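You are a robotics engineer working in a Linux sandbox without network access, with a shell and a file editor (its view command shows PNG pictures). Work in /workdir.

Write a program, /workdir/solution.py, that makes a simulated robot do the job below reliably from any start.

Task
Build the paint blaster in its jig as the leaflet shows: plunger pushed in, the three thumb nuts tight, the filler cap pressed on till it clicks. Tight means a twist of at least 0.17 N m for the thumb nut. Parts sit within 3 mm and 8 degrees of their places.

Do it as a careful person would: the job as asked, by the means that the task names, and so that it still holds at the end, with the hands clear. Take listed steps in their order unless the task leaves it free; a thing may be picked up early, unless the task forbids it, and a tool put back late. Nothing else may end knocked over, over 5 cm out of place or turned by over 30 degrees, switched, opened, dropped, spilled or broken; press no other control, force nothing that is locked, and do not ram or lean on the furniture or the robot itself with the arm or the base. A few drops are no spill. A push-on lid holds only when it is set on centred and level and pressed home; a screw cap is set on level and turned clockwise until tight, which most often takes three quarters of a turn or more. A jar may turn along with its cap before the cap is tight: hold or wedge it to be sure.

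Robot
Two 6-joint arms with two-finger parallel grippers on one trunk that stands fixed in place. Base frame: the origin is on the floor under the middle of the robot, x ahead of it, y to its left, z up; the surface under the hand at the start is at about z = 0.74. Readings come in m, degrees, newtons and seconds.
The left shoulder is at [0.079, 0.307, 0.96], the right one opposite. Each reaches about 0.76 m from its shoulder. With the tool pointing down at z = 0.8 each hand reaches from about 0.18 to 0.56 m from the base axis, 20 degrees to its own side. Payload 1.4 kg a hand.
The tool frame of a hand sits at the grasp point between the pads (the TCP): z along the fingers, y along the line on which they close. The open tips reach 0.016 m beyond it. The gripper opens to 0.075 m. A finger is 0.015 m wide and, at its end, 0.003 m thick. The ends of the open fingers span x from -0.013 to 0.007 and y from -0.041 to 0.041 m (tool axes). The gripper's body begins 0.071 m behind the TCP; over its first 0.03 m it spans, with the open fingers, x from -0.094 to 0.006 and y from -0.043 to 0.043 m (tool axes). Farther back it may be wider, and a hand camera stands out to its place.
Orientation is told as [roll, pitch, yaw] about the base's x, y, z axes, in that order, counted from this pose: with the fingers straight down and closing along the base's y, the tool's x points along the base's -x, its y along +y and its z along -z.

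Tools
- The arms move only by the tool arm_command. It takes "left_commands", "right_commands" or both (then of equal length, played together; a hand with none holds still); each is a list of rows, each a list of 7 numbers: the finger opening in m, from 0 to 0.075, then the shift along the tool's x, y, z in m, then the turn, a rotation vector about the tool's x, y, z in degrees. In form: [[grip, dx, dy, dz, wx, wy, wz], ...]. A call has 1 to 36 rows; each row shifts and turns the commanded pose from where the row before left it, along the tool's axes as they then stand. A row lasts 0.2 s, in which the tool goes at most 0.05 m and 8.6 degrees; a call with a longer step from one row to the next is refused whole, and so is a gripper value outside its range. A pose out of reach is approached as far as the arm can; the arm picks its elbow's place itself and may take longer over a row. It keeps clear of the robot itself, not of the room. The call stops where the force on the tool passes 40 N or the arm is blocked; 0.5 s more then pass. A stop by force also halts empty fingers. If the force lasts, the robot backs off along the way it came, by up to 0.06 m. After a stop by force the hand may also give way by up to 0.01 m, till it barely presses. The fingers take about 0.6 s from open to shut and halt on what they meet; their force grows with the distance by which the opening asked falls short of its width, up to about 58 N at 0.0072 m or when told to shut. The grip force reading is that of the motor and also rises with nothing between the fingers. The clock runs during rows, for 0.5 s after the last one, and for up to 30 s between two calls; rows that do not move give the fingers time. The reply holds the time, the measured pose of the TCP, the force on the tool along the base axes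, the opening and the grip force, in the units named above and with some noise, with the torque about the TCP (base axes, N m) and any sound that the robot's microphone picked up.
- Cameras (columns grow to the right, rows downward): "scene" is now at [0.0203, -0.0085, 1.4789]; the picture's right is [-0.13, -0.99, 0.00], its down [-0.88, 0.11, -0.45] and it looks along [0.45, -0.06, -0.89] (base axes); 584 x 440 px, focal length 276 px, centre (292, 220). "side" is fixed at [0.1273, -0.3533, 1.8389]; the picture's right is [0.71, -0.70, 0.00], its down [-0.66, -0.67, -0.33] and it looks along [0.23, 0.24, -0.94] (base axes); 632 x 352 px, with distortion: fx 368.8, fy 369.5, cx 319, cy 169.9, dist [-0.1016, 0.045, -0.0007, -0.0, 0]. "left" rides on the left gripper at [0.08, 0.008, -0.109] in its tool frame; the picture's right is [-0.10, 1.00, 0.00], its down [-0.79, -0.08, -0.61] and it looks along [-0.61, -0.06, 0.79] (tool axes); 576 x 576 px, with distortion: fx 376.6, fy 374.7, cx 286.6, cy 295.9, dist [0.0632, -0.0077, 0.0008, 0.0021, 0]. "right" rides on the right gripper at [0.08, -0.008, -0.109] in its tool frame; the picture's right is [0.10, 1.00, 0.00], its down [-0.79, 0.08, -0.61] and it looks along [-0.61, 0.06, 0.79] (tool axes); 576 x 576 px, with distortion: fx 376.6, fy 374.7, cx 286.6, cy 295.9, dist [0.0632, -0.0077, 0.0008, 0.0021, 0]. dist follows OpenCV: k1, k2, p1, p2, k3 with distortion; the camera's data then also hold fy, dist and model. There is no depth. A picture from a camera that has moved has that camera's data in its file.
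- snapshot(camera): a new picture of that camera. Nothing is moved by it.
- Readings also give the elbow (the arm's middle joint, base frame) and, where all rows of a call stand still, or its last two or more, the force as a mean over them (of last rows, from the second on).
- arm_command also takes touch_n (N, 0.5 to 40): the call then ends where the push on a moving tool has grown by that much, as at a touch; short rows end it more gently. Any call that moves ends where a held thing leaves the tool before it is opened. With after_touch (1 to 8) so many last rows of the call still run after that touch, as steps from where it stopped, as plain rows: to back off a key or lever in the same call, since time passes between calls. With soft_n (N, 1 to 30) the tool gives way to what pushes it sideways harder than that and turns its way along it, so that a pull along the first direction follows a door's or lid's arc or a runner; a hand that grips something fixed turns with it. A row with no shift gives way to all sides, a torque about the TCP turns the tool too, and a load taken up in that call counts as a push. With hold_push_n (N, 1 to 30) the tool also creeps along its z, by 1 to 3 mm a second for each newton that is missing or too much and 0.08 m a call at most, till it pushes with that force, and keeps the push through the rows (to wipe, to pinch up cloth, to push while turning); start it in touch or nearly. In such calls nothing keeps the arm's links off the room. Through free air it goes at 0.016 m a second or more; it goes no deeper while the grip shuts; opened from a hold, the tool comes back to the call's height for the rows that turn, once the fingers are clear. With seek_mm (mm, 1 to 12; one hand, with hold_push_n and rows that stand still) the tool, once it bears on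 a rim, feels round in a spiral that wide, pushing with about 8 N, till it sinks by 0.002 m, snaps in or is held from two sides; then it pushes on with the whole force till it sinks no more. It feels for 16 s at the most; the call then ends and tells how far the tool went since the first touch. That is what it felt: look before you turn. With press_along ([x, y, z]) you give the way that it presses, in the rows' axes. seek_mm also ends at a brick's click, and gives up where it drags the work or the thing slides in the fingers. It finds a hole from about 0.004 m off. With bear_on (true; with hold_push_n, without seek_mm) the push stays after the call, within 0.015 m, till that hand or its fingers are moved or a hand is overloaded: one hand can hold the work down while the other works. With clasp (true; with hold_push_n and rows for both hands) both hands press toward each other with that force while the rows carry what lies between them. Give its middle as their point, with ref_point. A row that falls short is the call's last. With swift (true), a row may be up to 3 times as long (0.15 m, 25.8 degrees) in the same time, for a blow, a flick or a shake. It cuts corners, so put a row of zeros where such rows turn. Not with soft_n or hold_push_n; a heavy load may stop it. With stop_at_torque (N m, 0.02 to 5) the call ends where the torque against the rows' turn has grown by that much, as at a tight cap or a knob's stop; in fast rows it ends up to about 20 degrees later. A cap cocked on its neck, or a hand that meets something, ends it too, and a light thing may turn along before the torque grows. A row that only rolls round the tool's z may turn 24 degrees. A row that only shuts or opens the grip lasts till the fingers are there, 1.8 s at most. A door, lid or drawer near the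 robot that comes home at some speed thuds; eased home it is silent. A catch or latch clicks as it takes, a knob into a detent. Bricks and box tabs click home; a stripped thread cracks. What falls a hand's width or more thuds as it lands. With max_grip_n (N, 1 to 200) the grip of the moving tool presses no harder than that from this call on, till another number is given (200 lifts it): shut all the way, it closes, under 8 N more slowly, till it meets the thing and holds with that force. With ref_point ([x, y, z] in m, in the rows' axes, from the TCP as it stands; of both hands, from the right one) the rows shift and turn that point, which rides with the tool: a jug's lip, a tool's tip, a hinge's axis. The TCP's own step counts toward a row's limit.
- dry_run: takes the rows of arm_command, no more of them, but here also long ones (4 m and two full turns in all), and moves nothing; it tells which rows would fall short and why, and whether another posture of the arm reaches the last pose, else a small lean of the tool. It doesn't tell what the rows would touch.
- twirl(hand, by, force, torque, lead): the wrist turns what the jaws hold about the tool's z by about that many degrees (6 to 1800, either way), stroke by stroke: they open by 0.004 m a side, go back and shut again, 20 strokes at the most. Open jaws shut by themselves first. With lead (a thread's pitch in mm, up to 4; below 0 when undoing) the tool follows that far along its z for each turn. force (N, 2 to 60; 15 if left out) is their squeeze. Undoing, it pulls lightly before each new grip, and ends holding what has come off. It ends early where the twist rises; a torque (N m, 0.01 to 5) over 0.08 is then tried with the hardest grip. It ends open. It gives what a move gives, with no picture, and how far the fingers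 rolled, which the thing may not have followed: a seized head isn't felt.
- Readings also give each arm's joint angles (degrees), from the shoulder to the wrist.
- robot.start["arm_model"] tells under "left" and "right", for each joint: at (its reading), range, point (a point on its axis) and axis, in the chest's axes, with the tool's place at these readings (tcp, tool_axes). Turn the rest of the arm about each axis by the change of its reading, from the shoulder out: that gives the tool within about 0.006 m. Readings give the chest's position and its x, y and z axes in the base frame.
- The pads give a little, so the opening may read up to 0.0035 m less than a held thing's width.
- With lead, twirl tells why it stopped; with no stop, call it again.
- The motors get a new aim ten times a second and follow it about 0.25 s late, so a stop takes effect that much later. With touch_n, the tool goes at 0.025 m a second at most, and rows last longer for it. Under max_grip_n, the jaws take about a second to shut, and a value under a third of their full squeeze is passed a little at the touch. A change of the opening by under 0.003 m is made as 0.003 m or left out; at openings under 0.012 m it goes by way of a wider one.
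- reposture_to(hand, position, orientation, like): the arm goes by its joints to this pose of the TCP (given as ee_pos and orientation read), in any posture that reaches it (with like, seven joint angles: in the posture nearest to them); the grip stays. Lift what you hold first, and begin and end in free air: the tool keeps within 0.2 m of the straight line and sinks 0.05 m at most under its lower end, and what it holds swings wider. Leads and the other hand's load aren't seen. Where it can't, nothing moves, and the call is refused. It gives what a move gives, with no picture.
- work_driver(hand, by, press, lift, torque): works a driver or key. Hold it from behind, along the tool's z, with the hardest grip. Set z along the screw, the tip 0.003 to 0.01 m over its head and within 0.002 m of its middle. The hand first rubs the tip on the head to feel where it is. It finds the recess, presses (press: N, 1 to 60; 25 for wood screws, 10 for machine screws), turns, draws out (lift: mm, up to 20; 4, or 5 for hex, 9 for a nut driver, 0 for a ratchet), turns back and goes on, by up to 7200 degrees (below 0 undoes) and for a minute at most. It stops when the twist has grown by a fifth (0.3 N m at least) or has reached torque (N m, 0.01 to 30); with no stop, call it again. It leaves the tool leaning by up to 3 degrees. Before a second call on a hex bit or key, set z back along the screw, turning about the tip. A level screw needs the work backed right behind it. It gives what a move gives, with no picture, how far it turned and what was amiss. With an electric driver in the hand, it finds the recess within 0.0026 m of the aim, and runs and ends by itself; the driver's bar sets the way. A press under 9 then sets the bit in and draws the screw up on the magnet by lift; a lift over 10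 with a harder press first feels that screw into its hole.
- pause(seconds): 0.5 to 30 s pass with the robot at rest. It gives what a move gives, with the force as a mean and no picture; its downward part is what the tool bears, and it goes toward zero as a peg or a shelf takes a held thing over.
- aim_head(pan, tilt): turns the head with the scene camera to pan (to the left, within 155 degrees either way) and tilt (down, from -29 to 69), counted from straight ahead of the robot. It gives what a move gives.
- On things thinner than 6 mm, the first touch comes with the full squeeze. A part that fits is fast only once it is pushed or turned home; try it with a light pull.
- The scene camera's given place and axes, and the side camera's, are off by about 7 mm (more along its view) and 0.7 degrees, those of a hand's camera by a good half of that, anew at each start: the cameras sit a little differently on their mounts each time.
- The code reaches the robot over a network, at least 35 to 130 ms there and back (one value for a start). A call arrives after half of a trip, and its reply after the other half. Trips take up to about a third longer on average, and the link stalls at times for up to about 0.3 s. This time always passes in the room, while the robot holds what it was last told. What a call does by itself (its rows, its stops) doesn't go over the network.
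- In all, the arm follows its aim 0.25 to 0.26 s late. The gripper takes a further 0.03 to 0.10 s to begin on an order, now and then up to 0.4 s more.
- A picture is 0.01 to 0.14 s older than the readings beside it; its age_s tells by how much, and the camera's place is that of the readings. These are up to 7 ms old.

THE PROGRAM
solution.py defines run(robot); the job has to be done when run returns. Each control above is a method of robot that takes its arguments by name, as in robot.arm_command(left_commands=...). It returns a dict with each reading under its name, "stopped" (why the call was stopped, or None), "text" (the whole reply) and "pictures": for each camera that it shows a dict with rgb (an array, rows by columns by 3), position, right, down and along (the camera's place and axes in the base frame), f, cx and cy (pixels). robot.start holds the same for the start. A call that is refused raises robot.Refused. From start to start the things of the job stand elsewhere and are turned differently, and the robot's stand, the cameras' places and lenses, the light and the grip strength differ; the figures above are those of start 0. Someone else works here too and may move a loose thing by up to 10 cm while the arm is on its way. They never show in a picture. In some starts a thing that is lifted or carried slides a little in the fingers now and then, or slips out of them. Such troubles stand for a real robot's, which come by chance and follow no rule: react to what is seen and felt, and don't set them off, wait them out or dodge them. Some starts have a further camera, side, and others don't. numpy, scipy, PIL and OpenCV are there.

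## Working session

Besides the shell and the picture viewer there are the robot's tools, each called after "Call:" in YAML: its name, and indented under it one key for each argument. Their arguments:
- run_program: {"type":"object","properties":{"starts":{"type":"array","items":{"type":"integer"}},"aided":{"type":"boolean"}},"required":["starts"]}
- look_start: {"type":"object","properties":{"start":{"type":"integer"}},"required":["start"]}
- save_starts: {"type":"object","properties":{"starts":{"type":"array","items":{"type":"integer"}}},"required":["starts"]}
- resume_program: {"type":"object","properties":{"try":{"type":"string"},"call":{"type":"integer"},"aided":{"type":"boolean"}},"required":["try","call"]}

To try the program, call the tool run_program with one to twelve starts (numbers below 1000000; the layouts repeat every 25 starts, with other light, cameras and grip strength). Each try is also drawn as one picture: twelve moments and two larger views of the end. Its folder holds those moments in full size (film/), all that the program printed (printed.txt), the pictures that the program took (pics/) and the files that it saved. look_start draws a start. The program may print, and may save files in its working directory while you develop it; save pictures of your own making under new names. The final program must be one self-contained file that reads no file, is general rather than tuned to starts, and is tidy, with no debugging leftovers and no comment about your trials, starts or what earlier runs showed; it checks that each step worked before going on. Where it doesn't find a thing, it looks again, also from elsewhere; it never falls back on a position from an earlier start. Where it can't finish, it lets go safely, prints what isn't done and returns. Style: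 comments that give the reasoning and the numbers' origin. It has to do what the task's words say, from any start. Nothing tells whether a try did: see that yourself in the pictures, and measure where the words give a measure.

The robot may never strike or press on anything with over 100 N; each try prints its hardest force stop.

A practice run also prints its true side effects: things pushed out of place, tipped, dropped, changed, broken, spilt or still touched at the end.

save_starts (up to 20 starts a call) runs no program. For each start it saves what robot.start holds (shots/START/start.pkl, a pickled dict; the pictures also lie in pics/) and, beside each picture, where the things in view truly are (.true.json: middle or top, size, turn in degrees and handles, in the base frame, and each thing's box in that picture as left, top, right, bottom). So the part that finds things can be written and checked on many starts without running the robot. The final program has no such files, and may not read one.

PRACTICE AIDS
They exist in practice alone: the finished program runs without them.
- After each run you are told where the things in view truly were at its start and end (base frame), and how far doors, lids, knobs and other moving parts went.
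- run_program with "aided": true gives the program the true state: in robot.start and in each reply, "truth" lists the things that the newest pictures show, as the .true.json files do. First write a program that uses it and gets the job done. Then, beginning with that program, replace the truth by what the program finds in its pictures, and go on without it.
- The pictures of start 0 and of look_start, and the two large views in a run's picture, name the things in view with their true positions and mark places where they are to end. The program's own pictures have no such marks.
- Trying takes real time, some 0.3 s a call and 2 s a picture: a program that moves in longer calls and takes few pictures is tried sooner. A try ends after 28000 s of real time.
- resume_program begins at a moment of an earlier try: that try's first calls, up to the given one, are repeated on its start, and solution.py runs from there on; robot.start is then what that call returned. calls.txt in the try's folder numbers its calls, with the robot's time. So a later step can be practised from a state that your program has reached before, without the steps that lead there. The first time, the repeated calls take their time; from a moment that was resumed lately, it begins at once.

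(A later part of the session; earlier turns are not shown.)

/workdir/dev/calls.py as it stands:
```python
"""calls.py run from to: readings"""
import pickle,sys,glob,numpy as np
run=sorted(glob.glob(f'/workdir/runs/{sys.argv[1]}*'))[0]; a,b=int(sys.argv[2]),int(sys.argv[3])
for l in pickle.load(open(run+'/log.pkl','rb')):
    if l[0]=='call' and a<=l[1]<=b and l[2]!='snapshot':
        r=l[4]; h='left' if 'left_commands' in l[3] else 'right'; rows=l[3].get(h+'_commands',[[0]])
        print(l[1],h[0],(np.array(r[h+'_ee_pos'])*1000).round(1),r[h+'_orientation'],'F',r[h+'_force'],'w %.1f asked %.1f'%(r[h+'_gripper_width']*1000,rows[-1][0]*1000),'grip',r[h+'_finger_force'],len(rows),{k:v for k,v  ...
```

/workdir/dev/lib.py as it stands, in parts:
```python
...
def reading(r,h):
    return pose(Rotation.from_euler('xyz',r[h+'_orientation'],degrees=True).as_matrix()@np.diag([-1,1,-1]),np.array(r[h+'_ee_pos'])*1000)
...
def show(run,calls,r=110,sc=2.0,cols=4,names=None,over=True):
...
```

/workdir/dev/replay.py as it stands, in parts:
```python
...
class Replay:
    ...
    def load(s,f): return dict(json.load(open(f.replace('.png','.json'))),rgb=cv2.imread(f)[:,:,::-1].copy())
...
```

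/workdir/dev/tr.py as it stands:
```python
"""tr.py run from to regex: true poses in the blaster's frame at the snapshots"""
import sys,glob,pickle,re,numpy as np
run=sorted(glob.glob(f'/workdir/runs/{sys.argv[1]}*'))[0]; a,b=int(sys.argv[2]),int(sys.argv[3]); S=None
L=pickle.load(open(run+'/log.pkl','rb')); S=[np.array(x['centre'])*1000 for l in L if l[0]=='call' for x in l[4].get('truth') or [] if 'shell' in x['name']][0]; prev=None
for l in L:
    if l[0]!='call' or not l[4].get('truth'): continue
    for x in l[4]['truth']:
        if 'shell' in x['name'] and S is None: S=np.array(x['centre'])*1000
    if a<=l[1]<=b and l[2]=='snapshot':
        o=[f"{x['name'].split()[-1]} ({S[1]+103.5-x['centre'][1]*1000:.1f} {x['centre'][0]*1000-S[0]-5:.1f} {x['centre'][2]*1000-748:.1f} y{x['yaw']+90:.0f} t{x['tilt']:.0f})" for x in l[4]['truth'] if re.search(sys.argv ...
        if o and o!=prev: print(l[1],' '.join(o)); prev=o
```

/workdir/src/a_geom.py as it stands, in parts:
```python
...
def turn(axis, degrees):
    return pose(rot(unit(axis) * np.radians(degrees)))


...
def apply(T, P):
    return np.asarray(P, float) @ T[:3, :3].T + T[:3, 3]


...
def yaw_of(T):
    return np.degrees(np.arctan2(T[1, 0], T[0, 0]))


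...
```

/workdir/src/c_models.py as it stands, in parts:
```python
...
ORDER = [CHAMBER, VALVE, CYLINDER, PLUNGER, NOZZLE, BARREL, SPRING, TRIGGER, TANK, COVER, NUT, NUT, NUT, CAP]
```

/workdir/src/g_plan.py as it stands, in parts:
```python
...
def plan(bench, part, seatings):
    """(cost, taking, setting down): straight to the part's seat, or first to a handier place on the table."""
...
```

```bash
cd /workdir/dev; W=220 ./P 029_start143 330 366; python tr.py 029_start143 325 372 'spring|shell'; python calls.py 029_start143 330 362
```

```text
330 RESULT barrel 0.51 0.95 [ 0.25 -0.22  0.23  1.64  2.13  1.24] True
330 PLAN spring left 35 22 True
333 take spring 22 0.62 [6.7 -15.6 -2.4 0.1 0 -0.1]
335 take spring 0 0.66 [-0.3 -1.1 -3.2 0 0 -1.5]
336 touched -1.03
337 at [1.5 -0.4 0.2 0.1 0.1 -0.1]
338 width 21.50 22
340 held 0.62 [-2 0.3 1.5 0.1 0 0.5] 0.70 [-3.7 -0.1 0.7 0.1 0.3 0.6] 21.50 True
344 off [-0.6 0.8 -2 0.2 -0.1 -0.2]
345 down [1.1 -2.2 3.8 -0.7 0 0.3] [-0.9  1.5  0.4]
346 down [0.1 -3.1 3.6 -0.8 -0.1 0.2] [-0.7  1.7  0.7]
347 ring [3.5, 5, 6.5, 8] [1 0.2 3.8 -0.1 -0.5 0.2] [ 1.7 -2.1  3.3]
348 down [-0.5 -0.6 3.4 -0.3 -0.3 -0.1] [-3.9  3.9  1.2]
349 ring [5, 6.5, 8] [1.3 -0.5 3.4 0 -0.4 0.1] [-3.7  2.4  1.4]
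350 down [0.6 -1.5 3.5 -0.3 -0.2 0.1] [-1.7  1.3  1.9]
351 ring [6.5, 8] [1.6 -0.4 3.9 -0.2 -0.4 0] [ 1.8 -1.1  0.8]
352 down [-1.2 -1.6 4.7 -0.7 -0.1 -0.1] [ 3.4 -1.6 -0.3]
353 ring [8] [1.8 5.2 3.7 1.2 -0.7 -0.2] [-0.5 -1.1  3.6]
354 down [2.6 4.2 3.7 0.8 -0.7 -0.3] [-0.9  0.1  2.1]
356 ring [] [3.9 10.4 -1.1 2.3 -1.1 -0.5] [-2.7  0.8  3.6]
357 push [4.1 10.9 -1.7 2.2 -1.3 -0.6] [-2.6  0.8  6.8]
361 RESULT spring 0.00 0.00 [ 0.  0.  0. -0. -0.  0.] True
363 RESULT spring 0.00 0.00 [ 0.  0.  0.  0. -0.  0.] True
365 RESULT spring 0.00 0.00 [ 0.  0.  0.  0. -0.  0.] True
365 AGAIN spring the spring is not in its place
330 spring (-102.5 171.0 -2.0 y-50 t0) shell (102.5 -5.0 23.0 y0 t0)
340 spring (-102.5 167.0 25.0 y-52 t1) shell (102.5 -5.0 23.0 y0 t0)
342 spring (36.5 25.0 51.0 y2 t0) shell (102.5 -5.0 23.0 y0 t0)
344 spring (37.5 24.0 26.0 y2 t0) shell (102.5 -5.0 23.0 y0 t0)
361 spring (34.5 10.0 9.0 y0 t22) shell (103.5 -4.0 23.0 y0 t0)
331 r [ 227.6 -488.1  981.9] [-1.6, -2.9, -45.4] F [-1.1, 1.6, -0.5] w 15.2 asked 15.1 grip 0.0 24   
332 l [638.  177.5 816.8] [4.3, -35.8, -57.4] F [-2.6, 0.8, -0.4] w 44.1 asked 44.0 grip 0.1 21   
334 l [651.5 170.1 788.7] [4.3, -36.0, -57.6] F [-4.5, 0.4, 0.3] w 44.1 asked 44.0 grip 0.0 5   
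336 l [656.5 169.7 761.4] [5.1, -36.7, -59.3] F [1.8, 0.2, 2.2] w 44.5 asked 44.0 grip 0.4 12   
337 l [652.2 169.3 765.6] [4.0, -35.8, -58.8] F [8.9, -0.6, -1.3] w 44.1 asked 44.0 grip 0.1 5   
338 l [651.8 170.3 765.3] [3.9, -35.7, -58.6] F [-1.6, 0.1, 0.2] w 21.5 asked 0.0 grip 15.5 2 {'max_grip_n': 15}  
339 l [649.4 171.1 788.7] [3.1, -35.1, -58.1] F [5.4, -1.5, -0.2] w 21.5 asked 0.0 grip 15.6 5   
341 l [502.1  28.  816.7] [0.7, -37.1, -2.6] F [3.9, -3.5, -1.3] w 21.5 asked 0.0 grip 15.0 18   
343 l [500.6  26.5 790.8] [0.7, -36.6, -2.7] F [1.2, -0.3, -1.0] w 21.5 asked 0.0 grip 14.9 8   
345 l [503.3  28.5 787.7] [0.8, -37.5, -2.3] F [-0.9, 1.5, 0.4] w 21.5 asked 0.0 grip 15.4 8   
346 l [503.9  27.2 787.4] [0.9, -37.6, -2.5] F [-0.7, 1.7, 0.7] w 21.5 asked 0.0 grip 15.4 8   
347 l [500.6  27.5 787.5] [1.4, -36.9, -2.9] F [1.7, -2.1, 3.3] w 21.5 asked 0.0 grip 15.5 13   
348 l [501.2  25.9 787.1] [1.2, -37.1, -3.1] F [-3.9, 3.9, 1.2] w 21.5 asked 0.0 grip 15.6 8   
349 l [501.   27.2 787. ] [1.4, -36.8, -3.1] F [-3.7, 2.4, 1.4] w 21.5 asked 0.0 grip 15.3 18   
350 l [501.8  26.6 787.1] [1.2, -37.1, -3.0] F [-1.7, 1.3, 1.9] w 21.5 asked 0.0 grip 15.7 8   
351 l [500.8  27.5 787.5] [1.4, -37.0, -3.2] F [1.8, -1.1, 0.8] w 21.5 asked 0.0 grip 15.0 24   
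352 l [501.7  24.8 788.3] [1.1, -37.5, -3.1] F [3.4, -1.6, -0.3] w 21.5 asked 0.0 grip 14.6 8   
353 l [495.7  27.6 787.4] [1.7, -35.6, -3.6] F [-0.5, -1.1, 3.6] w 21.1 asked 0.0 grip 14.3 29   
354 l [496.6  28.4 787.3] [1.7, -36.0, -3.7] F [-0.9, 0.1, 2.1] w 21.1 asked 0.0 grip 14.4 9   
355 l [490.5  29.  782.3] [2.1, -34.3, -4.2] F [-3.2, 1.5, 3.8] w 21.1 asked 0.0 grip 14.3 36   
356 l [491.   29.5 782.6] [2.1, -34.4, -4.2] F [-2.7, 0.8, 3.6] w 21.1 asked 0.0 grip 13.8 1   
357 l [490.5  29.7 782. ] [2.3, -34.5, -4.4] F [-2.6, 0.8, 6.8] w 21.1 asked 0.0 grip 14.4 14   
358 l [489.7  29.1 782.8] [2.4, -34.4, -4.6] F [-0.6, -1.4, -0.4] w 21.1 asked 0.0 grip 14.4 4   
359 l [489.9  29.5 782.7] [2.4, -34.4, -4.6] F [1.3, -0.4, 0.0] w 26.1 asked 26.1 grip 0.0 2   
360 l [489.5  30.6 828.3] [2.7, -34.3, -4.7] F [-0.3, -0.3, 0.7] w 26.1 asked 26.1 grip 0.0 6   
362 l [511.1  21.1 853.8] [1.2, -17.2, -22.3] F [-0.3, 0.1, -0.2] w 74.9 asked 75.0 grip 0.1 10   
```

```bash
cd /workdir/dev; cat seat.py; cat hooks.py; cat lib.py; cat refind.py; ls; ls ../runs
```

```text
import pickle,numpy as np,glob,sys,re,collections
np.set_printoptions(precision=1,suppress=True,linewidth=200)
NOM={'air chamber':('chamber',764),'valve block':('valve',763),'pump cylinder':('cylinder',765),'nozzle':('nozzle',765),'barrel':('barrel',765),'spring':('spring',765),'trigger':('blaster trigger',765),'tank':('tank',769),'cover':('cover',779)}
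R=collections.defaultdict(list)
for run in sorted(glob.glob('/workdir/runs/'+(sys.argv[1] if sys.argv[1:] else '02[5-9]')+'*')):
    try: L=pickle.load(open(run+'/log.pkl','rb'))
    except Exception: continue
    cur=None; last=None; rings=0
    for i,l in enumerate(L):
        if l[0]=='note' and l[2]=='say':
            s=l[3]
            if s.startswith('PLAN'): cur=next((k for k in NOM if s[5:].startswith(k)),None); last=None; rings=0
            v=lambda: np.array(re.findall(r'\[([^\]]*)\]',s)[-2].split(),float)
            if cur and s.startswith(('down','ring')): last=v()[2]; rings+=s.startswith('ring')
            if cur and s.startswith('push'):
                t=None; n=0
                for m in L[i:]:
                    if m[0]=='call' and m[2]=='snapshot' and m[4].get('truth'):
                        c=[x for x in m[4]['truth'] if NOM[cur][0] in x['name']]
                        if c: t=(round(c[0]['centre'][2]*1000-NOM[cur][1]),c[0]['tilt']); break
                R[cur].append((last,v()[2],rings,t,run[-3:],l[1])); rings=0
for k,r in R.items():
    ok=[x for x in r if x[3] and abs(x[3][0])<=1]; a=np.array([x[:2] for x in ok],float)
    print(k,len(r),'before',np.nanpercentile(a[:,0],[0,50,90,100]),'after',np.percentile(a[:,1],[0,50,90,100]),'rings',np.bincount([x[2] for x in ok]),[x for x in r if x not in ok])
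# dev only: logging
import pickle as _pk, time as _tm, base64 as _b64, traceback as _tb
LOG=[]; CUR={'n':0,'t0':_tm.process_time()}
class Log:
    def __init__(s,robot): s.r=robot; s.start=robot.start; s.Refused=robot.Refused; note('start',{a:b for a,b in s.start.items() if a!='pictures'})
    def __getattr__(s,n):
        f=getattr(s.r,n)
        def g(**k):
            CUR['n']+=1
            r=f(**k)
            for p in (r.get('pictures') or {}).values(): p['call']=CUR['n']
            LOG.append(('call',CUR['n'],n,k,{a:b for a,b in r.items() if a!='pictures'}))
            if r.get('truth'): CUR['truth']=r['truth']
            return r
        return g
_pi=Picture.__init__
def _pinit(self,data): _pi(self,data); self.call=data.get('call',0)
Picture.__init__=_pinit
SHAPES={id(k.shape):k.name for k in ORDER+[REST]}; SHAPES[id(KNOB)]='plunger'; SHAPES[id(JIG)]=SHAPES[id(SHUT)]='jig'
_fi=Fit.__init__
def _finit(self,pic,shape,T,*a,**k):
    _fi(self,pic,shape,T,*a,**k)
    if id(shape) in SHAPES and k.get('most')!=250: note('fit',pic.call,SHAPES[id(shape)],pic.cam,T,self.T,self.score,self.clear,self.length)
Fit.__init__=_finit
_le=Arm.learn; _lo=Arm.loosen
def _learn(self,predict,seen,cover):
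    note('learn',self.name,predict.__name__,self.read,self.errors.copy(),predict(self.errors),seen,cover,self.width,self.told_seat,self.foot); _le(self,predict,seen,cover)
def _loosen(self,share): note('loosen',self.name,share,self.read); _lo(self,share)
Arm.learn=_learn; Arm.loosen=_loosen
def note(*a): LOG.append(('note',CUR['n'])+a)
def small(T): return '['+' '.join(f'{v:.1f}' for v in untwist(T)*[1,1,1,57.3,57.3,57.3])+']'
def say(*a): note('say',' '.join(f'{v:.2f}' if isinstance(v,(float,np.floating)) else str(v) for v in a))
def save(): _pk.dump(LOG,open('log.pkl','wb')); print('calls',CUR['n'],'cpu',round(_tm.process_time()-CUR['t0']),'MB',__import__('resource').getrusage(0).ru_maxrss//1024)
KINDS={k.name:k for k in ORDER+[REST]}
def keep_state(b,tag):
    note('state',tag,dict(jig=b.jig,leaf=b.leaflet[1],parts=[(p.kind.name,p.T,p.score,p.seated) for p in b.parts],
        arms=[{k:(b.parts.index(v) if isinstance(v,Part) else v) for k,v in vars(a).items() if k not in('robot','grasp')} for a in b.arms]))
def restore(robot,s):
    b=Bench.__new__(Bench); b.robot=robot; b.jig=s['jig']; b.leaflet=LEAFLET,s['leaf']; b.misses=collections.Counter(); b.doubted=[]; b.parts=[]; b.arms=[]
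    for n,T,sc,se in s['parts']: p=Part(KINDS[n],T,sc); p.seated=se; b.parts.append(p)
    for d in s['arms']:
        a=Arm.__new__(Arm); a.heard=''; a.grasp=None; vars(a).update(d); a.robot=robot; b.arms.append(a)
        if a.load is not None: a.load=b.parts[a.load]
    return b
TRUE={'pump cylinder':CYLINDER,'blaster plunger':PLUNGER,'valve block':VALVE,'blaster barrel':BARREL,'nozzle':NOZZLE,'blaster trigger':TRIGGER,'trigger spring':SPRING,'air chamber':CHAMBER,'blaster tank':TANK,'blaster cover':COVER,'filler cap':CAP,'thumb nut':NUT,'plunger rest':REST}
OFF={VALVE:(-2.4,0),TRIGGER:(-1,9.5),TANK:(0,5.2),COVER:(-103.5,5)}
def parts_from_truth(b,t):
    S=[x for x in t if 'shell' in x['name']][0]['centre']
    M=b.jig@inv(flat(S[0]*1000,S[1]*1000,748,-90)@shift(-103.5,5,0))
    for x in t:
        k=TRUE.get(x['name'])
        if k:
            T=M@flat(x['centre'][0]*1000,x['centre'][1]*1000,740,x['yaw'])@shift(*OFF.get(k,(0,0)))
            if k is PLUNGER: T=T@shift(z=x['centre'][2]*1000-740)@turn(Y,-4.5)@shift(z=-11)
            b.parts.append(Part(k,T))
STATE=None
np.set_printoptions(precision=2,suppress=True,linewidth=170)
import glob,json,pickle,sys,time
for _f in sorted(glob.glob('/workdir/src/[a-y]_*.py')): exec(compile(open(_f).read(),_f,'exec'))
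said=[]
def say(*a): said.append(a)
def note(*a): pass
def small(T): return untwist(T)*[1,1,1,57.3,57.3,57.3]
np.set_printoptions(precision=2,suppress=True,linewidth=170)
Picture.call=0
def loadpic(f):
    p=json.load(open(f.replace('.png','.json'))); p['rgb']=cv2.imread(f)[:,:,::-1].copy(); return Picture(p)
def draw(pic,px,col=(0,0,255),sc=3,im=None,gam=0.7):
    if im is None: im=cv2.resize((255*(pic.rgb[:,:,::-1]/255.)**gam).astype(np.uint8),None,fx=sc,fy=sc,interpolation=cv2.INTER_CUBIC)
    for p in px: cv2.circle(im,tuple((((p+0.5)*sc-0.5)*16).round().astype(int).tolist()),12,col,-1,cv2.LINE_AA,4)
    return im
def crop(pic,c,r,sc,px=(),gam=0.7,flip=True):
    M=np.array([[sc,0,(r-c[0])*sc],[0,sc,(r-c[1])*sc]],float); n=int(2*r*sc)
    im=cv2.warpAffine((255*(pic.rgb[:,:,::-1]/255.)**gam).astype(np.uint8),M,(n,n),flags=cv2.INTER_CUBIC)
    for k,q in enumerate(px):
        for p in q: cv2.circle(im,tuple(((M@np.r_[p,1])*16).round().astype(int).tolist()),11,[(0,0,255),(0,255,0),(255,0,0),(255,0,255)][k%4],-1,cv2.LINE_AA,4)
    return im[::-1,::-1].copy() if flip else im
def tile(ims,cols,f='/workdir/tmp/a.png'):
    h=max(i.shape[0] for i in ims); w=max(i.shape[1] for i in ims)
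    ims=[cv2.copyMakeBorder(i,0,h-i.shape[0],0,w-i.shape[1],0) for i in ims]
    while len(ims)%cols: ims.append(np.zeros_like(ims[0]))
    cv2.imwrite(f,np.vstack([np.hstack(ims[i:i+cols]) for i in range(0,len(ims),cols)]))
def rp(prm): return ' '.join(f'{k}={v:.1f}' for k,v in prm.items())
def reading(r,h):
    return pose(Rotation.from_euler('xyz',r[h+'_orientation'],degrees=True).as_matrix()@np.diag([-1,1,-1]),np.array(r[h+'_ee_pos'])*1000)
def bundle2(fn,prm,free,views,Ts,sig,pri=2.0,step=2.0,rough=False):
    """views: dict(pic, g(group), arg, up, keep, mask); Ts: {group: [T, T0, weights]}"""
    m=len(free); G_=list(Ts); N=m+6*len(G_); H=np.zeros((N,N)); b=np.zeros(N); res=[]; cache={}
    for j,g in enumerate(G_):
        ix=np.arange(m+6*j,m+6*j+6); T,T0,pw=Ts[g]; H[ix,ix]+=np.r_[[.02]*3,[20]*3]+pw; b[ix]-=pw*untwist(inv(T0)@T)
    for v in views:
        arg=v.get('arg',()); 
        if arg not in cache:
            sh=Shape(fn(prm,*arg),step,rough); dV=[]
            for k in free:
                q=dict(prm); q[k]+=0.05; dV.append((np.vstack([s.reshape(-1,3) for s,_ in fn(q,*arg)])-sh.verts)/0.05)
            cache[arg]=sh,np.array(dV).reshape(m,len(sh.verts),3)
        sh,dV=cache[arg]; j=G_.index(v['g']); ix=np.r_[:m,m+6*j:m+6*j+6]; T=Ts[v['g']][0]; pic=v['pic']
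        e=Edges(pic,sh,T,v.get('others',()),most=2000)
        if v.get('keep'): e.only(v['keep'](sh.points[e.index]))
        if v.get('outline'): e.only(e.outline)
        if v.get('mask') is not None:
            px=pic.pixels(apply(T,sh.points[e.index])).round().astype(int); e.only(~v['mask'][px[:,1],px[:,0]])
        i=e.index; v['px']=pic.pixels(apply(T,sh.points[i]))
        if len(i)==0: res.append((0,0)); continue
        o,w,G=e.match(T,sig); q=w.mean(); w=w*e.weight; P=sh.points[i]
        f=sh.frac[i][None,:,None]; dP=dV[:,sh.ends[i,0]]*(1-f)+dV[:,sh.ends[i,1]]*f
        J=np.c_[(dP*G).sum(2).T,G,np.cross(P,G)]
        H[np.ix_(ix,ix)]+=J.T@(J*w[:,None]); b[ix]+=J.T@(w*o); res.append((np.sqrt((w*o*o).sum()/max(w.sum(),1e-9)),q))
    H[np.arange(m),np.arange(m)]+=4/pri**2
    d=np.linalg.solve(H,b)
    for k,x in zip(free,d): prm[k]+=x
    for j,g in enumerate(G_): Ts[g][0]=Ts[g][0]@twist(d[m+6*j:m+6*j+6])
    return np.array(res)
MOUNT={h:pose(square_up(np.array([[s*.0965,.9953,0],[-.7870,s*.0763,-.6122],[-.6093,s*.059,.7907]]).T),(80,-8*s,-109.4)) for h,s in (('left',-1),('right',1))}
def outline(pic,sh,T,others=()): return pic.pixels(apply(T,sh.points[Edges(pic,sh,T,others,2000).index]))
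@functools.cache
def runlog(run): return pickle.load(open(f'/workdir/runs/{run}/log.pkl','rb'))
def runpic(run,n,cam=None):
    calls=[l[1] for l in runlog(run) if l[0]=='call' and l[2]=='snapshot']
    fs=sorted(glob.glob(f'/workdir/runs/{run}/pics/*.png'),key=lambda f:int(f.split('/')[-1].split('_')[0]))
    p=loadpic(fs[len(fs)-len(calls)+calls.index(n)])
    if cam is not None: p.cam=cam
    return p
def label(im,t): cv2.putText(im,str(t),(4,16),0,0.5,(0,0,0),3); cv2.putText(im,str(t),(4,16),0,0.5,(255,255,255),1); return im
def whole(pic,px=(),sc=0.6,flip=True): return crop(pic,pic.size/2,pic.size[0]/2,sc,px,flip=flip)
class _R: pass
def survey_of(run):
    from truth import start,truth
    s=int(run.split('start')[1])%25; L=runlog(run); r=_R(); r.start=start(s); b=Bench(r)
    _,_,_,b.jig,lf=[l for l in L if l[2]=='jig'][0]; b.leaflet=LEAFLET,lf; pics=[]
    for a in b.arms:
        a.told_seat=None
        _,_,_,_,a.errors,a.doubt=[l for l in L if l[2]=='errors' and l[3]==a.name][0]
        for l in L:
            if l[2]=='view' and l[3]==a.name:
                p=runpic(run,l[4]); a.read=l[5]; a.told_seat=inv(a.read)@p.told
                p.cam=l[8] if l[9] else a.camera(a.errors*np.r_[np.ones(15),np.zeros(6)]); p.hand=b.hand_in(a,p); p.call=l[4]; pics.append(p)
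    t=truth(s); S=[x for x in t if 'shell' in x['name']][0]['centre']
    M=b.jig@inv(flat(S[0]*1000,S[1]*1000,748,-90)@shift(-103.5,5,0))
    return b,pics,[(x['name'],apply(M,np.array(x['centre'])*1000),x['yaw']+yaw_of(M),x['tilt']) for x in t]
def RUN(r): return sorted(glob.glob(f'/workdir/runs/{r}*'))[0].split('/')[-1]
def show(run,calls,r=110,sc=2.0,cols=4,names=None,over=True):
    run=RUN(run); K={k.name:k.shape for k in ORDER+[REST]}; K['jig']=JIG; ims=[]
    for c in calls:
        pic=runpic(run,c); F={}
        for l in runlog(run):
            if l[2]=='fit' and l[3]==c and (names is None or l[4] in names): F[l[4]]=l
        px=[]; mid=pic.size/2
        for n,l in F.items():
            pic.cam=l[5]; px.append(outline(pic,K[n],l[7])[::2])
            if n!='jig': mid=pic.pixels(apply(l[7],K[n].middle))
        if r>=288: mid=pic.size/2
        ims.append(label(crop(pic,mid,r,sc,px if over else ()),f"{c} "+' '.join(f'{n[:5]} {l[8]:.2f}' for n,l in F.items())))
    tile(ims,min(cols,len(ims)))
def edgeview(pic,sh,T,others=(),c=None,r=288,sc=1.6,gam=0.6,most=1500):
    e=Edges(pic,sh,T,others,most); o,s,_=e.match(T,1.0); px=e.lay(T)[0]
    return crop(pic,pic.size/2 if c is None else c,r,sc,[px[s<0.3],px[s>=0.3]],gam=gam),np.average(s,weights=e.weight)
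def lastfit(run,c,name): return [l for l in runlog(run) if l[2]=='fit' and l[3]==c and l[4]==name][-1]
def context(run,c):
    """picture with the camera as predicted before the jig fix, and the bodies that hide the jig"""
    L=runlog(run); K={k.name:k for k in ORDER+[REST]}
    f=[l for l in L if l[2]=='fit' and l[3]==c]; pic=runpic(run,c,f[0][5]); st=[l for l in L if l[2]=='state' and l[1]<c]
    name=[l for l in L if l[0]=='call' and l[1]==c][0][3]['camera']
    w=[l for l in L if l[0]=='call' and l[1]<c and name+'_gripper_width' in l[4]][-1][4][name+'_gripper_width']*1000
    seat=MOUNT[name]; others=[]
    if st:
        a=st[-1][4]['arms'][name=='right']; seat=a['told_seat']@twist(a['errors'][SEAT])
        others=[(K[n].shape,T) for n,T,_,s in st[-1][4]['parts'] if s]
    pic.hand=hand_shape(round(w),'fingers roots body'),pic.cam@inv(seat); pic.seat=seat; pic.width=w
    p=[l for l in f if l[4]!='jig']
    if p: others.append((K[p[-1][4]].shape,pic.cam@inv(p[-1][5])@p[-1][7]))
    return pic,[pic.hand]+others,f
from lib import *
import lib
lib.find_bore=lambda *a:None
K={k.name:k for k in ORDER+[REST]}
def bench_at(run,c):
    L=runlog(run); st=[l for l in L if l[2]=='state' and l[1]<c][-1][4]
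    b=Bench.__new__(Bench); b.jig=st['jig']; b.leaflet=LEAFLET,st['leaf']; b.parts=[]; b.doubted=[]; b.misses=collections.Counter()
    for n,T,sc,se in st['parts']:
        p=Part(K[n],T,None); p.seated=se; p.score=sc; b.parts.append(p)
    for p in b.parts:
        if not p.seated: p.level=b.level(p.kind,p.T)
    return b
def pic_at(run,c):
    pic,others,f=context(run,c); cam=f[-1][5]
    pic.hand=pic.hand[0],cam@inv(pic.cam)@pic.hand[1]; pic.cam=cam; pic.call=c; return pic
def snaps(run,a,b): return [l[1] for l in runlog(run) if l[0]=='call' and l[2]=='snapshot' and l[3]['camera']!='scene' and a<=l[1]<=b]
def true_at(run,c,name):
    return [x for l in runlog(run) if l[0]=='call' and l[1]<=c for x in l[4].get('truth') or [] if name in x['name']][-1]
P
R
ba.py
build.py
calls.py
cam.py
cmp.py
cover.py
cover2.py
ed.py
err2.py
errfit.py
exp_base.py
fin.py
fingerfit.py
fric.py
full_bench.py
hooks.py
kin.py
lagfit.py
lib.py
mem.py
mont.py
nuts.py
old_vision.py
p.py
partfit.py
parts_data.py
pl.py
prof.py
rect.py
refind.py
replay.py
rest.py
seat.py
shellfit.py
shellfit2.py
slid.py
slips.py
stiff.py
sweep.py
t.py
t2.py
t3.py
t4.py
t5.py
t6.py
tiltstat.py
tr.py
truth.py
x_fric.py
x_full.py
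x_keep.py
x_nut.py
x_stiff.py
x_survey.py
x_try.py
002_start1
004_start0
005_start0
006_start0
007_start0
008_start1
008_start10
009_start10
009_start4
010_start10
011_start4
012_start0
012_start3
013_start26
013_start27
013_start30
013_start34
013_start37
013_start39
013_start41
013_start44
014_start5
015_start5
015_start8
016_start5
016_start8
017_start13
018_start13
019_start13
020_start13
021_start13
022_start13
023_start53
023_start58
025_start100
025_start101
025_start102
025_start107
025_start108
025_start112
025_start114
025_start124
026_start104
026_start106
026_start109
026_start110
026_start111
026_start115
026_start116
026_start117
027_start118
027_start119
027_start120
027_start121
027_start122
027_start123
027_start129
027_start136
028_start130
028_start131
028_start132
028_start133
028_start134
028_start135
028_start137
028_start138
028_start144
029_start139
029_start140
029_start141
029_start142
029_start143
029_start160
029_start163
029_start169
```

```bash
cd /workdir/dev; cat > hov.py <<'E'
"""true minus believed position of the load at the last hover look, in the tool's level axes"""
from lib import *
import re
NAME={'air chamber':'air chamber','valve block':'valve block','pump cylinder':'pump cylinder','nozzle':'nozzle','barrel':'blaster barrel','spring':'trigger spring','trigger':'blaster trigger','tank':'blaster tank','filler cap':'filler cap','thumb nut':'thumb nut','cover':'blaster cover'}
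OFF={'valve block':(-2.4,0),'trigger':(-1,9.5),'tank':(0,5.2),'cover':(-103.5,5)}
K={k.name:k for k in ORDER}
out=collections.defaultdict(list)
for run in sorted(glob.glob('/workdir/runs/'+(sys.argv[1] if sys.argv[1:] else '02[5-9]')+'*')):
    try: L=pickle.load(open(run+'/log.pkl','rb'))
    except Exception: continue
    cur=None; truth=None; S=None; off=None; held=[]
    for l in L:
        if l[0]=='call':
            if l[4].get('truth'):
                truth=l[4]['truth']
                for x in truth:
                    if 'shell' in x['name']: S=np.array(x['centre'])*1000
            rd=l[4] if 'left_orientation' in l[4] or 'right_orientation' in l[4] else None
            if l[2]=='arm_command': last=l
        elif l[2]=='say':
            s=l[3]
            if s.startswith('PLAN'):
                cur=next((k for k in NAME if s[5:].startswith(k)),None); plan=s[5+len(cur or ''):].split(); off=None; held=[]
            if s.startswith('held'): held.append(s)
            if cur and s.startswith('off'): off=np.array(re.findall(r'\[([^\]]*)\]',s)[0].split(),float); tr=truth; call=l[1]; cmd=last; rings=0
            if cur and s.startswith('down') and off is not None:
                k=K[cur]; c=[x for x in tr if x['name']==NAME[cur]]
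                if c:
                    P=[np.array([S[1]+103.5-x['centre'][1]*1000,x['centre'][0]*1000-S[0]-5]) for x in c]
                    e=min([p+OFF.get(cur,(0,0))-T[:2,3] for p in P for T in k.seats],key=np.linalg.norm)
                    h=plan[0]; Rr=reading(cmd[4],h); yaw=yaw_of(Rr@turn(Z,90))+90+90  # heading of the fingers in D
                    out[cur].append((run[-3:],call,float(plan[1]),float(plan[2]),apply(turn(Z,-yaw),np.r_[e,0])[:2],off[:3],held))
                off=None
for k,r in out.items():
    E=np.array([x[4] for x in r]); print(k,len(r),'mean',E.mean(0),'sd',E.std(0),'max',np.abs(E).max(0))
if sys.argv[2:]:
    for x in sorted(out[sys.argv[2]],key=lambda x:x[2]): print(*x[:6],x[6][0][:75])
E
python hov.py '02[5-9]' spring
```

```text
air chamber 40 mean [0.31 0.08] sd [1.33 1.  ] max [3.35 2.01]
valve block 39 mean [ 0.05 -0.1 ] sd [1.22 1.01] max [3.09 2.14]
pump cylinder 41 mean [-0.18  0.16] sd [1.4  1.03] max [3.61 2.14]
nozzle 33 mean [-0.15 -0.72] sd [1.2  1.05] max [3.   2.64]
barrel 34 mean [0.13 0.22] sd [1.48 1.18] max [4.74 2.99]
spring 33 mean [ -5.13 -14.13] sd [39.01 84.02] max [225.08 489.07]
trigger 31 mean [-0.15 -1.03] sd [1.19 1.21] max [3.01 3.4 ]
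tank 29 mean [ 0.2  -0.17] sd [1.17 1.21] max [2.59 2.26]
cover 30 mean [ 0.74 -0.32] sd [1.71 1.08] max [4.03 3.96]
thumb nut 82 mean [-0.33  0.33] sd [1.13 0.77] max [5.41 2.21]
filler cap 25 mean [-0.59  0.59] sd [1.8  2.66] max [4.79 7.37]
100 318 10.0 22.0 [4.07 2.49] [-1.9 -0.4 -1.8] held 0.50 [-0.6 -0.4 0.2 0.0 0.0 0.9] 0.65 [-3.2 -0.1 -3.1 0.0 0.3 1.1] 21.
101 218 10.0 22.0 [0.98 1.61] [-1.3 -1.3  0.4] held 0.37 [-0.1 0.2 -0.2 -0.0 0.0 -1.0] 0.65 [-4.4 -0.2 -4.5 0.0 0.7 0.7] 2
107 251 10.0 22.0 [-4.   0.6] [1.7 5.8 6.2] held 0.56 [-0.2 0.3 0.0 0.0 0.0 0.2] 0.54 [-0.8 0.3 -0.9 0.0 0.2 0.1] 21.10
108 245 10.0 22.0 [-225.08 -489.07] [1.  0.1 1.2] held 0.35 [-0.1 0.3 -0.0 -0.0 0.0 -1.0] 0.43 [-3.0 -0.3 -2.6 -0.0 0.3 -0.0]
106 216 10.0 22.0 [-0.99  1.61] [-1.  -1.6  2.3] held 0.41 [0.6 -0.4 -0.4 -0.0 -0.0 -0.0] 0.35 [-1.1 -0.1 -2.8 -0.0 0.1 0.2]
109 255 10.0 22.0 [-4.05 -2.31] [ 2.1 -4.2  1.6] held 0.38 [-1.4 -0.1 0.6 0.0 0.0 0.4] 0.38 [-3.9 0.2 -2.7 0.0 0.2 -0.1] 21.
110 224 10.0 22.0 [ 3.  -1.4] [ 1.9 -0.3  0.9] held 0.29 [0.0 -0.1 -0.8 -0.0 0.0 -1.1] 0.50 [-4.2 -0.3 -5.1 -0.1 0.8 -1.1]
117 221 10.0 22.0 [-0.01 -0.4 ] [ 0.5 -1.2  0.9] held 0.56 [-1.5 0.4 0.1 -0.0 0.0 -0.8] 0.70 [-3.8 0.5 -2.3 -0.0 0.4 -1.4] 2
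119 325 10.0 22.0 [ 2.98 -0.55] [ 0.1 -0.4 -1. ] held 0.36 [1.0 -0.6 -0.8 -0.0 -0.0 -0.2] 0.55 [-2.6 -0.0 -5.6 -0.0 0.4 -0.1
120 334 10.0 22.0 [ 3.99 -0.51] [ 0.7 -0.   1. ] held 0.45 [0.5 -0.2 -1.2 -0.0 -0.0 -0.3] 0.72 [-2.8 0.2 -4.9 -0.0 0.3 -1.3]
121 264 10.0 22.0 [3.02 0.51] [-0.  -0.5  0.6] held 0.50 [-2.1 0.2 0.1 0.0 0.0 0.2] 0.64 [-4.7 -0.3 -2.8 -0.0 0.3 -0.0] 21
122 345 10.0 22.0 [3.99 1.62] [-1.4  0.6  0.3] held 0.39 [-1.7 -0.0 0.0 0.0 0.0 0.9] 0.58 [-5.5 0.2 -4.6 0.0 0.4 -0.2] 21.
129 294 10.0 22.0 [0.02 2.6 ] [-2.4 -0.1  0.7] held 0.57 [-1.3 0.1 0.2 -0.0 0.0 -0.2] 0.63 [-2.6 -0.2 -1.3 -0.0 0.2 0.1] 2
131 276 10.0 22.0 [ 0.99 -0.41] [ 0.4 -0.8  0.9] held 0.44 [-2.0 -0.1 0.2 0.0 0.0 0.5] 0.62 [-4.6 0.0 -3.2 -0.0 0.6 0.1] 21.
132 268 10.0 22.0 [-0.02  0.6 ] [-0.5 -0.4 -0.1] held 0.31 [-0.7 -0.1 0.3 0.0 0.0 0.5] 0.29 [-2.4 -0.1 -2.3 -0.0 0.2 -0.5] 2
133 342 10.0 22.0 [7.09 1.11] [-1.1  0.7 -1.3] held 0.36 [1.7 0.1 -1.3 -0.0 -0.0 -0.3] 0.59 [-2.2 -0.0 -6.4 -0.0 0.5 0.1] 
134 278 10.0 22.0 [0.01 0.6 ] [-0.  -1.6 -0.6] held 0.32 [-1.7 -0.2 0.6 -0.0 0.0 0.2] 0.31 [-2.5 -0.4 -0.9 0.0 0.2 0.9] 21
135 307 10.0 22.0 [ 5.01 -0.24] [ 1.   1.8 -0.6] held 0.46 [-0.8 0.2 -0.1 0.1 0.0 1.1] 0.58 [-3.1 0.2 -3.3 0.0 0.5 0.6] 21.5
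140 289 10.0 22.0 [ 1.01 -0.38] [ 0.   0.3 -1.1] held 0.43 [-2.2 0.2 0.9 -0.0 0.0 -0.6] 0.40 [-6.7 0.0 -5.7 -0.0 1.3 -0.7] 2
142 411 10.0 22.0 [ 0.99 -0.42] [-0.3  0.6 -1.5] held 0.45 [-3.4 0.0 0.6 0.0 0.0 0.4] 0.73 [-5.8 0.0 -2.1 0.0 0.6 -0.2] 21.3
160 279 10.0 22.0 [ 2.06 -1.31] [ 1.7 -1.2  1.2] held 0.44 [0.0 -0.3 -1.0 0.0 0.0 0.7] 0.65 [-3.0 0.1 -4.5 0.1 0.4 1.3] 21.2
163 269 10.0 22.0 [ 4.09 -1.1 ] [1.3 0.2 2. ] held 0.39 [-1.6 0.1 -0.3 -0.0 0.0 -0.5] 0.68 [-4.8 0.3 -4.6 0.0 0.8 -0.2] 2
116 241 20.0 22.0 [2.97 1.66] [-1.8  0.6 -0.4] held 0.36 [0.1 0.4 -0.3 0.0 -0.0 0.2] 0.47 [-6.3 0.2 -4.7 -0.0 -0.7 -0.5] 2
130 244 20.0 22.0 [ 0.01 -0.4 ] [-0.   0.6 -2.1] held 0.43 [-1.1 0.0 0.2 0.0 0.0 0.4] 0.51 [-5.0 0.0 -3.3 -0.0 -0.6 0.5] 21.
141 277 20.0 22.0 [4.98 0.73] [ 0.2 -0.6  1. ] held 0.36 [-1.1 -0.1 0.4 0.0 0.0 0.8] 0.48 [-7.6 -0.1 -5.6 0.0 -1.3 0.1] 21
143 605 20.0 22.0 [-8.17 17.09] [1.5 3.1 5.4] held 0.26 [-3.3 -1.6 2.4 -0.0 0.0 0.8] 0.38 [-9.1 -1.3 0.1 -0.1 0.3 1.3] 21
124 228 28.0 22.0 [ 7.   -0.46] [ 1.   1.  -5.6] held 0.37 [0.1 -0.6 -0.6 -0.0 0.0 -0.1] 0.65 [-4.7 -0.0 -3.8 0.0 1.5 0.0] 2
136 227 28.0 22.0 [2.97 1.66] [-1.  -1.   0.9] held 0.30 [-0.9 -0.5 -0.7 -0.0 0.0 -0.2] 0.50 [-5.2 -0.0 -3.9 0.0 1.5 0.3] 
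137 346 28.0 22.0 [ 2.94 -1.53] [ 2.  -2.4  1.1] held 0.40 [-0.4 -0.4 -1.0 -0.1 -0.0 -0.5] 0.59 [-5.9 -0.3 -4.1 -0.1 -0.2 -0
139 306 35.0 22.0 [ 0.01 -0.4 ] [ 0.6  0.6 -1.9] held 0.49 [-0.8 0.1 1.0 0.0 0.0 0.4] 0.48 [0.0 0.0 1.4 0.0 0.1 0.3] 21.10 T
143 344 35.0 22.0 [5.97 0.84] [-0.6  0.8 -2. ] held 0.62 [-2.0 0.3 1.5 0.1 0.0 0.5] 0.70 [-3.7 -0.1 0.7 0.1 0.3 0.6] 21.50
114 283 41.0 22.0 [-0.99 -0.42] [ 0.6 -1.7 -1. ] held 0.51 [-0.5 -0.1 0.1 0.1 0.0 0.5] 0.35 [0.9 -0.4 0.8 0.0 -0.0 0.3] 21.5
118 251 41.0 22.0 [ 4.01 -0.25] [ 0.1 -0.3 -1.5] held 0.48 [1.0 -0.4 -1.3 0.1 -0.0 0.5] 0.49 [1.7 -0.4 -1.0 0.0 -0.3 0.4] 21
```

```bash
cd /workdir/dev; ./R <<'E'
from lib import *
show('029_start143',[333,335,340,342,344,361],r=70,sc=3,cols=3,names=['spring'])
E
```

```text
(no output)
```

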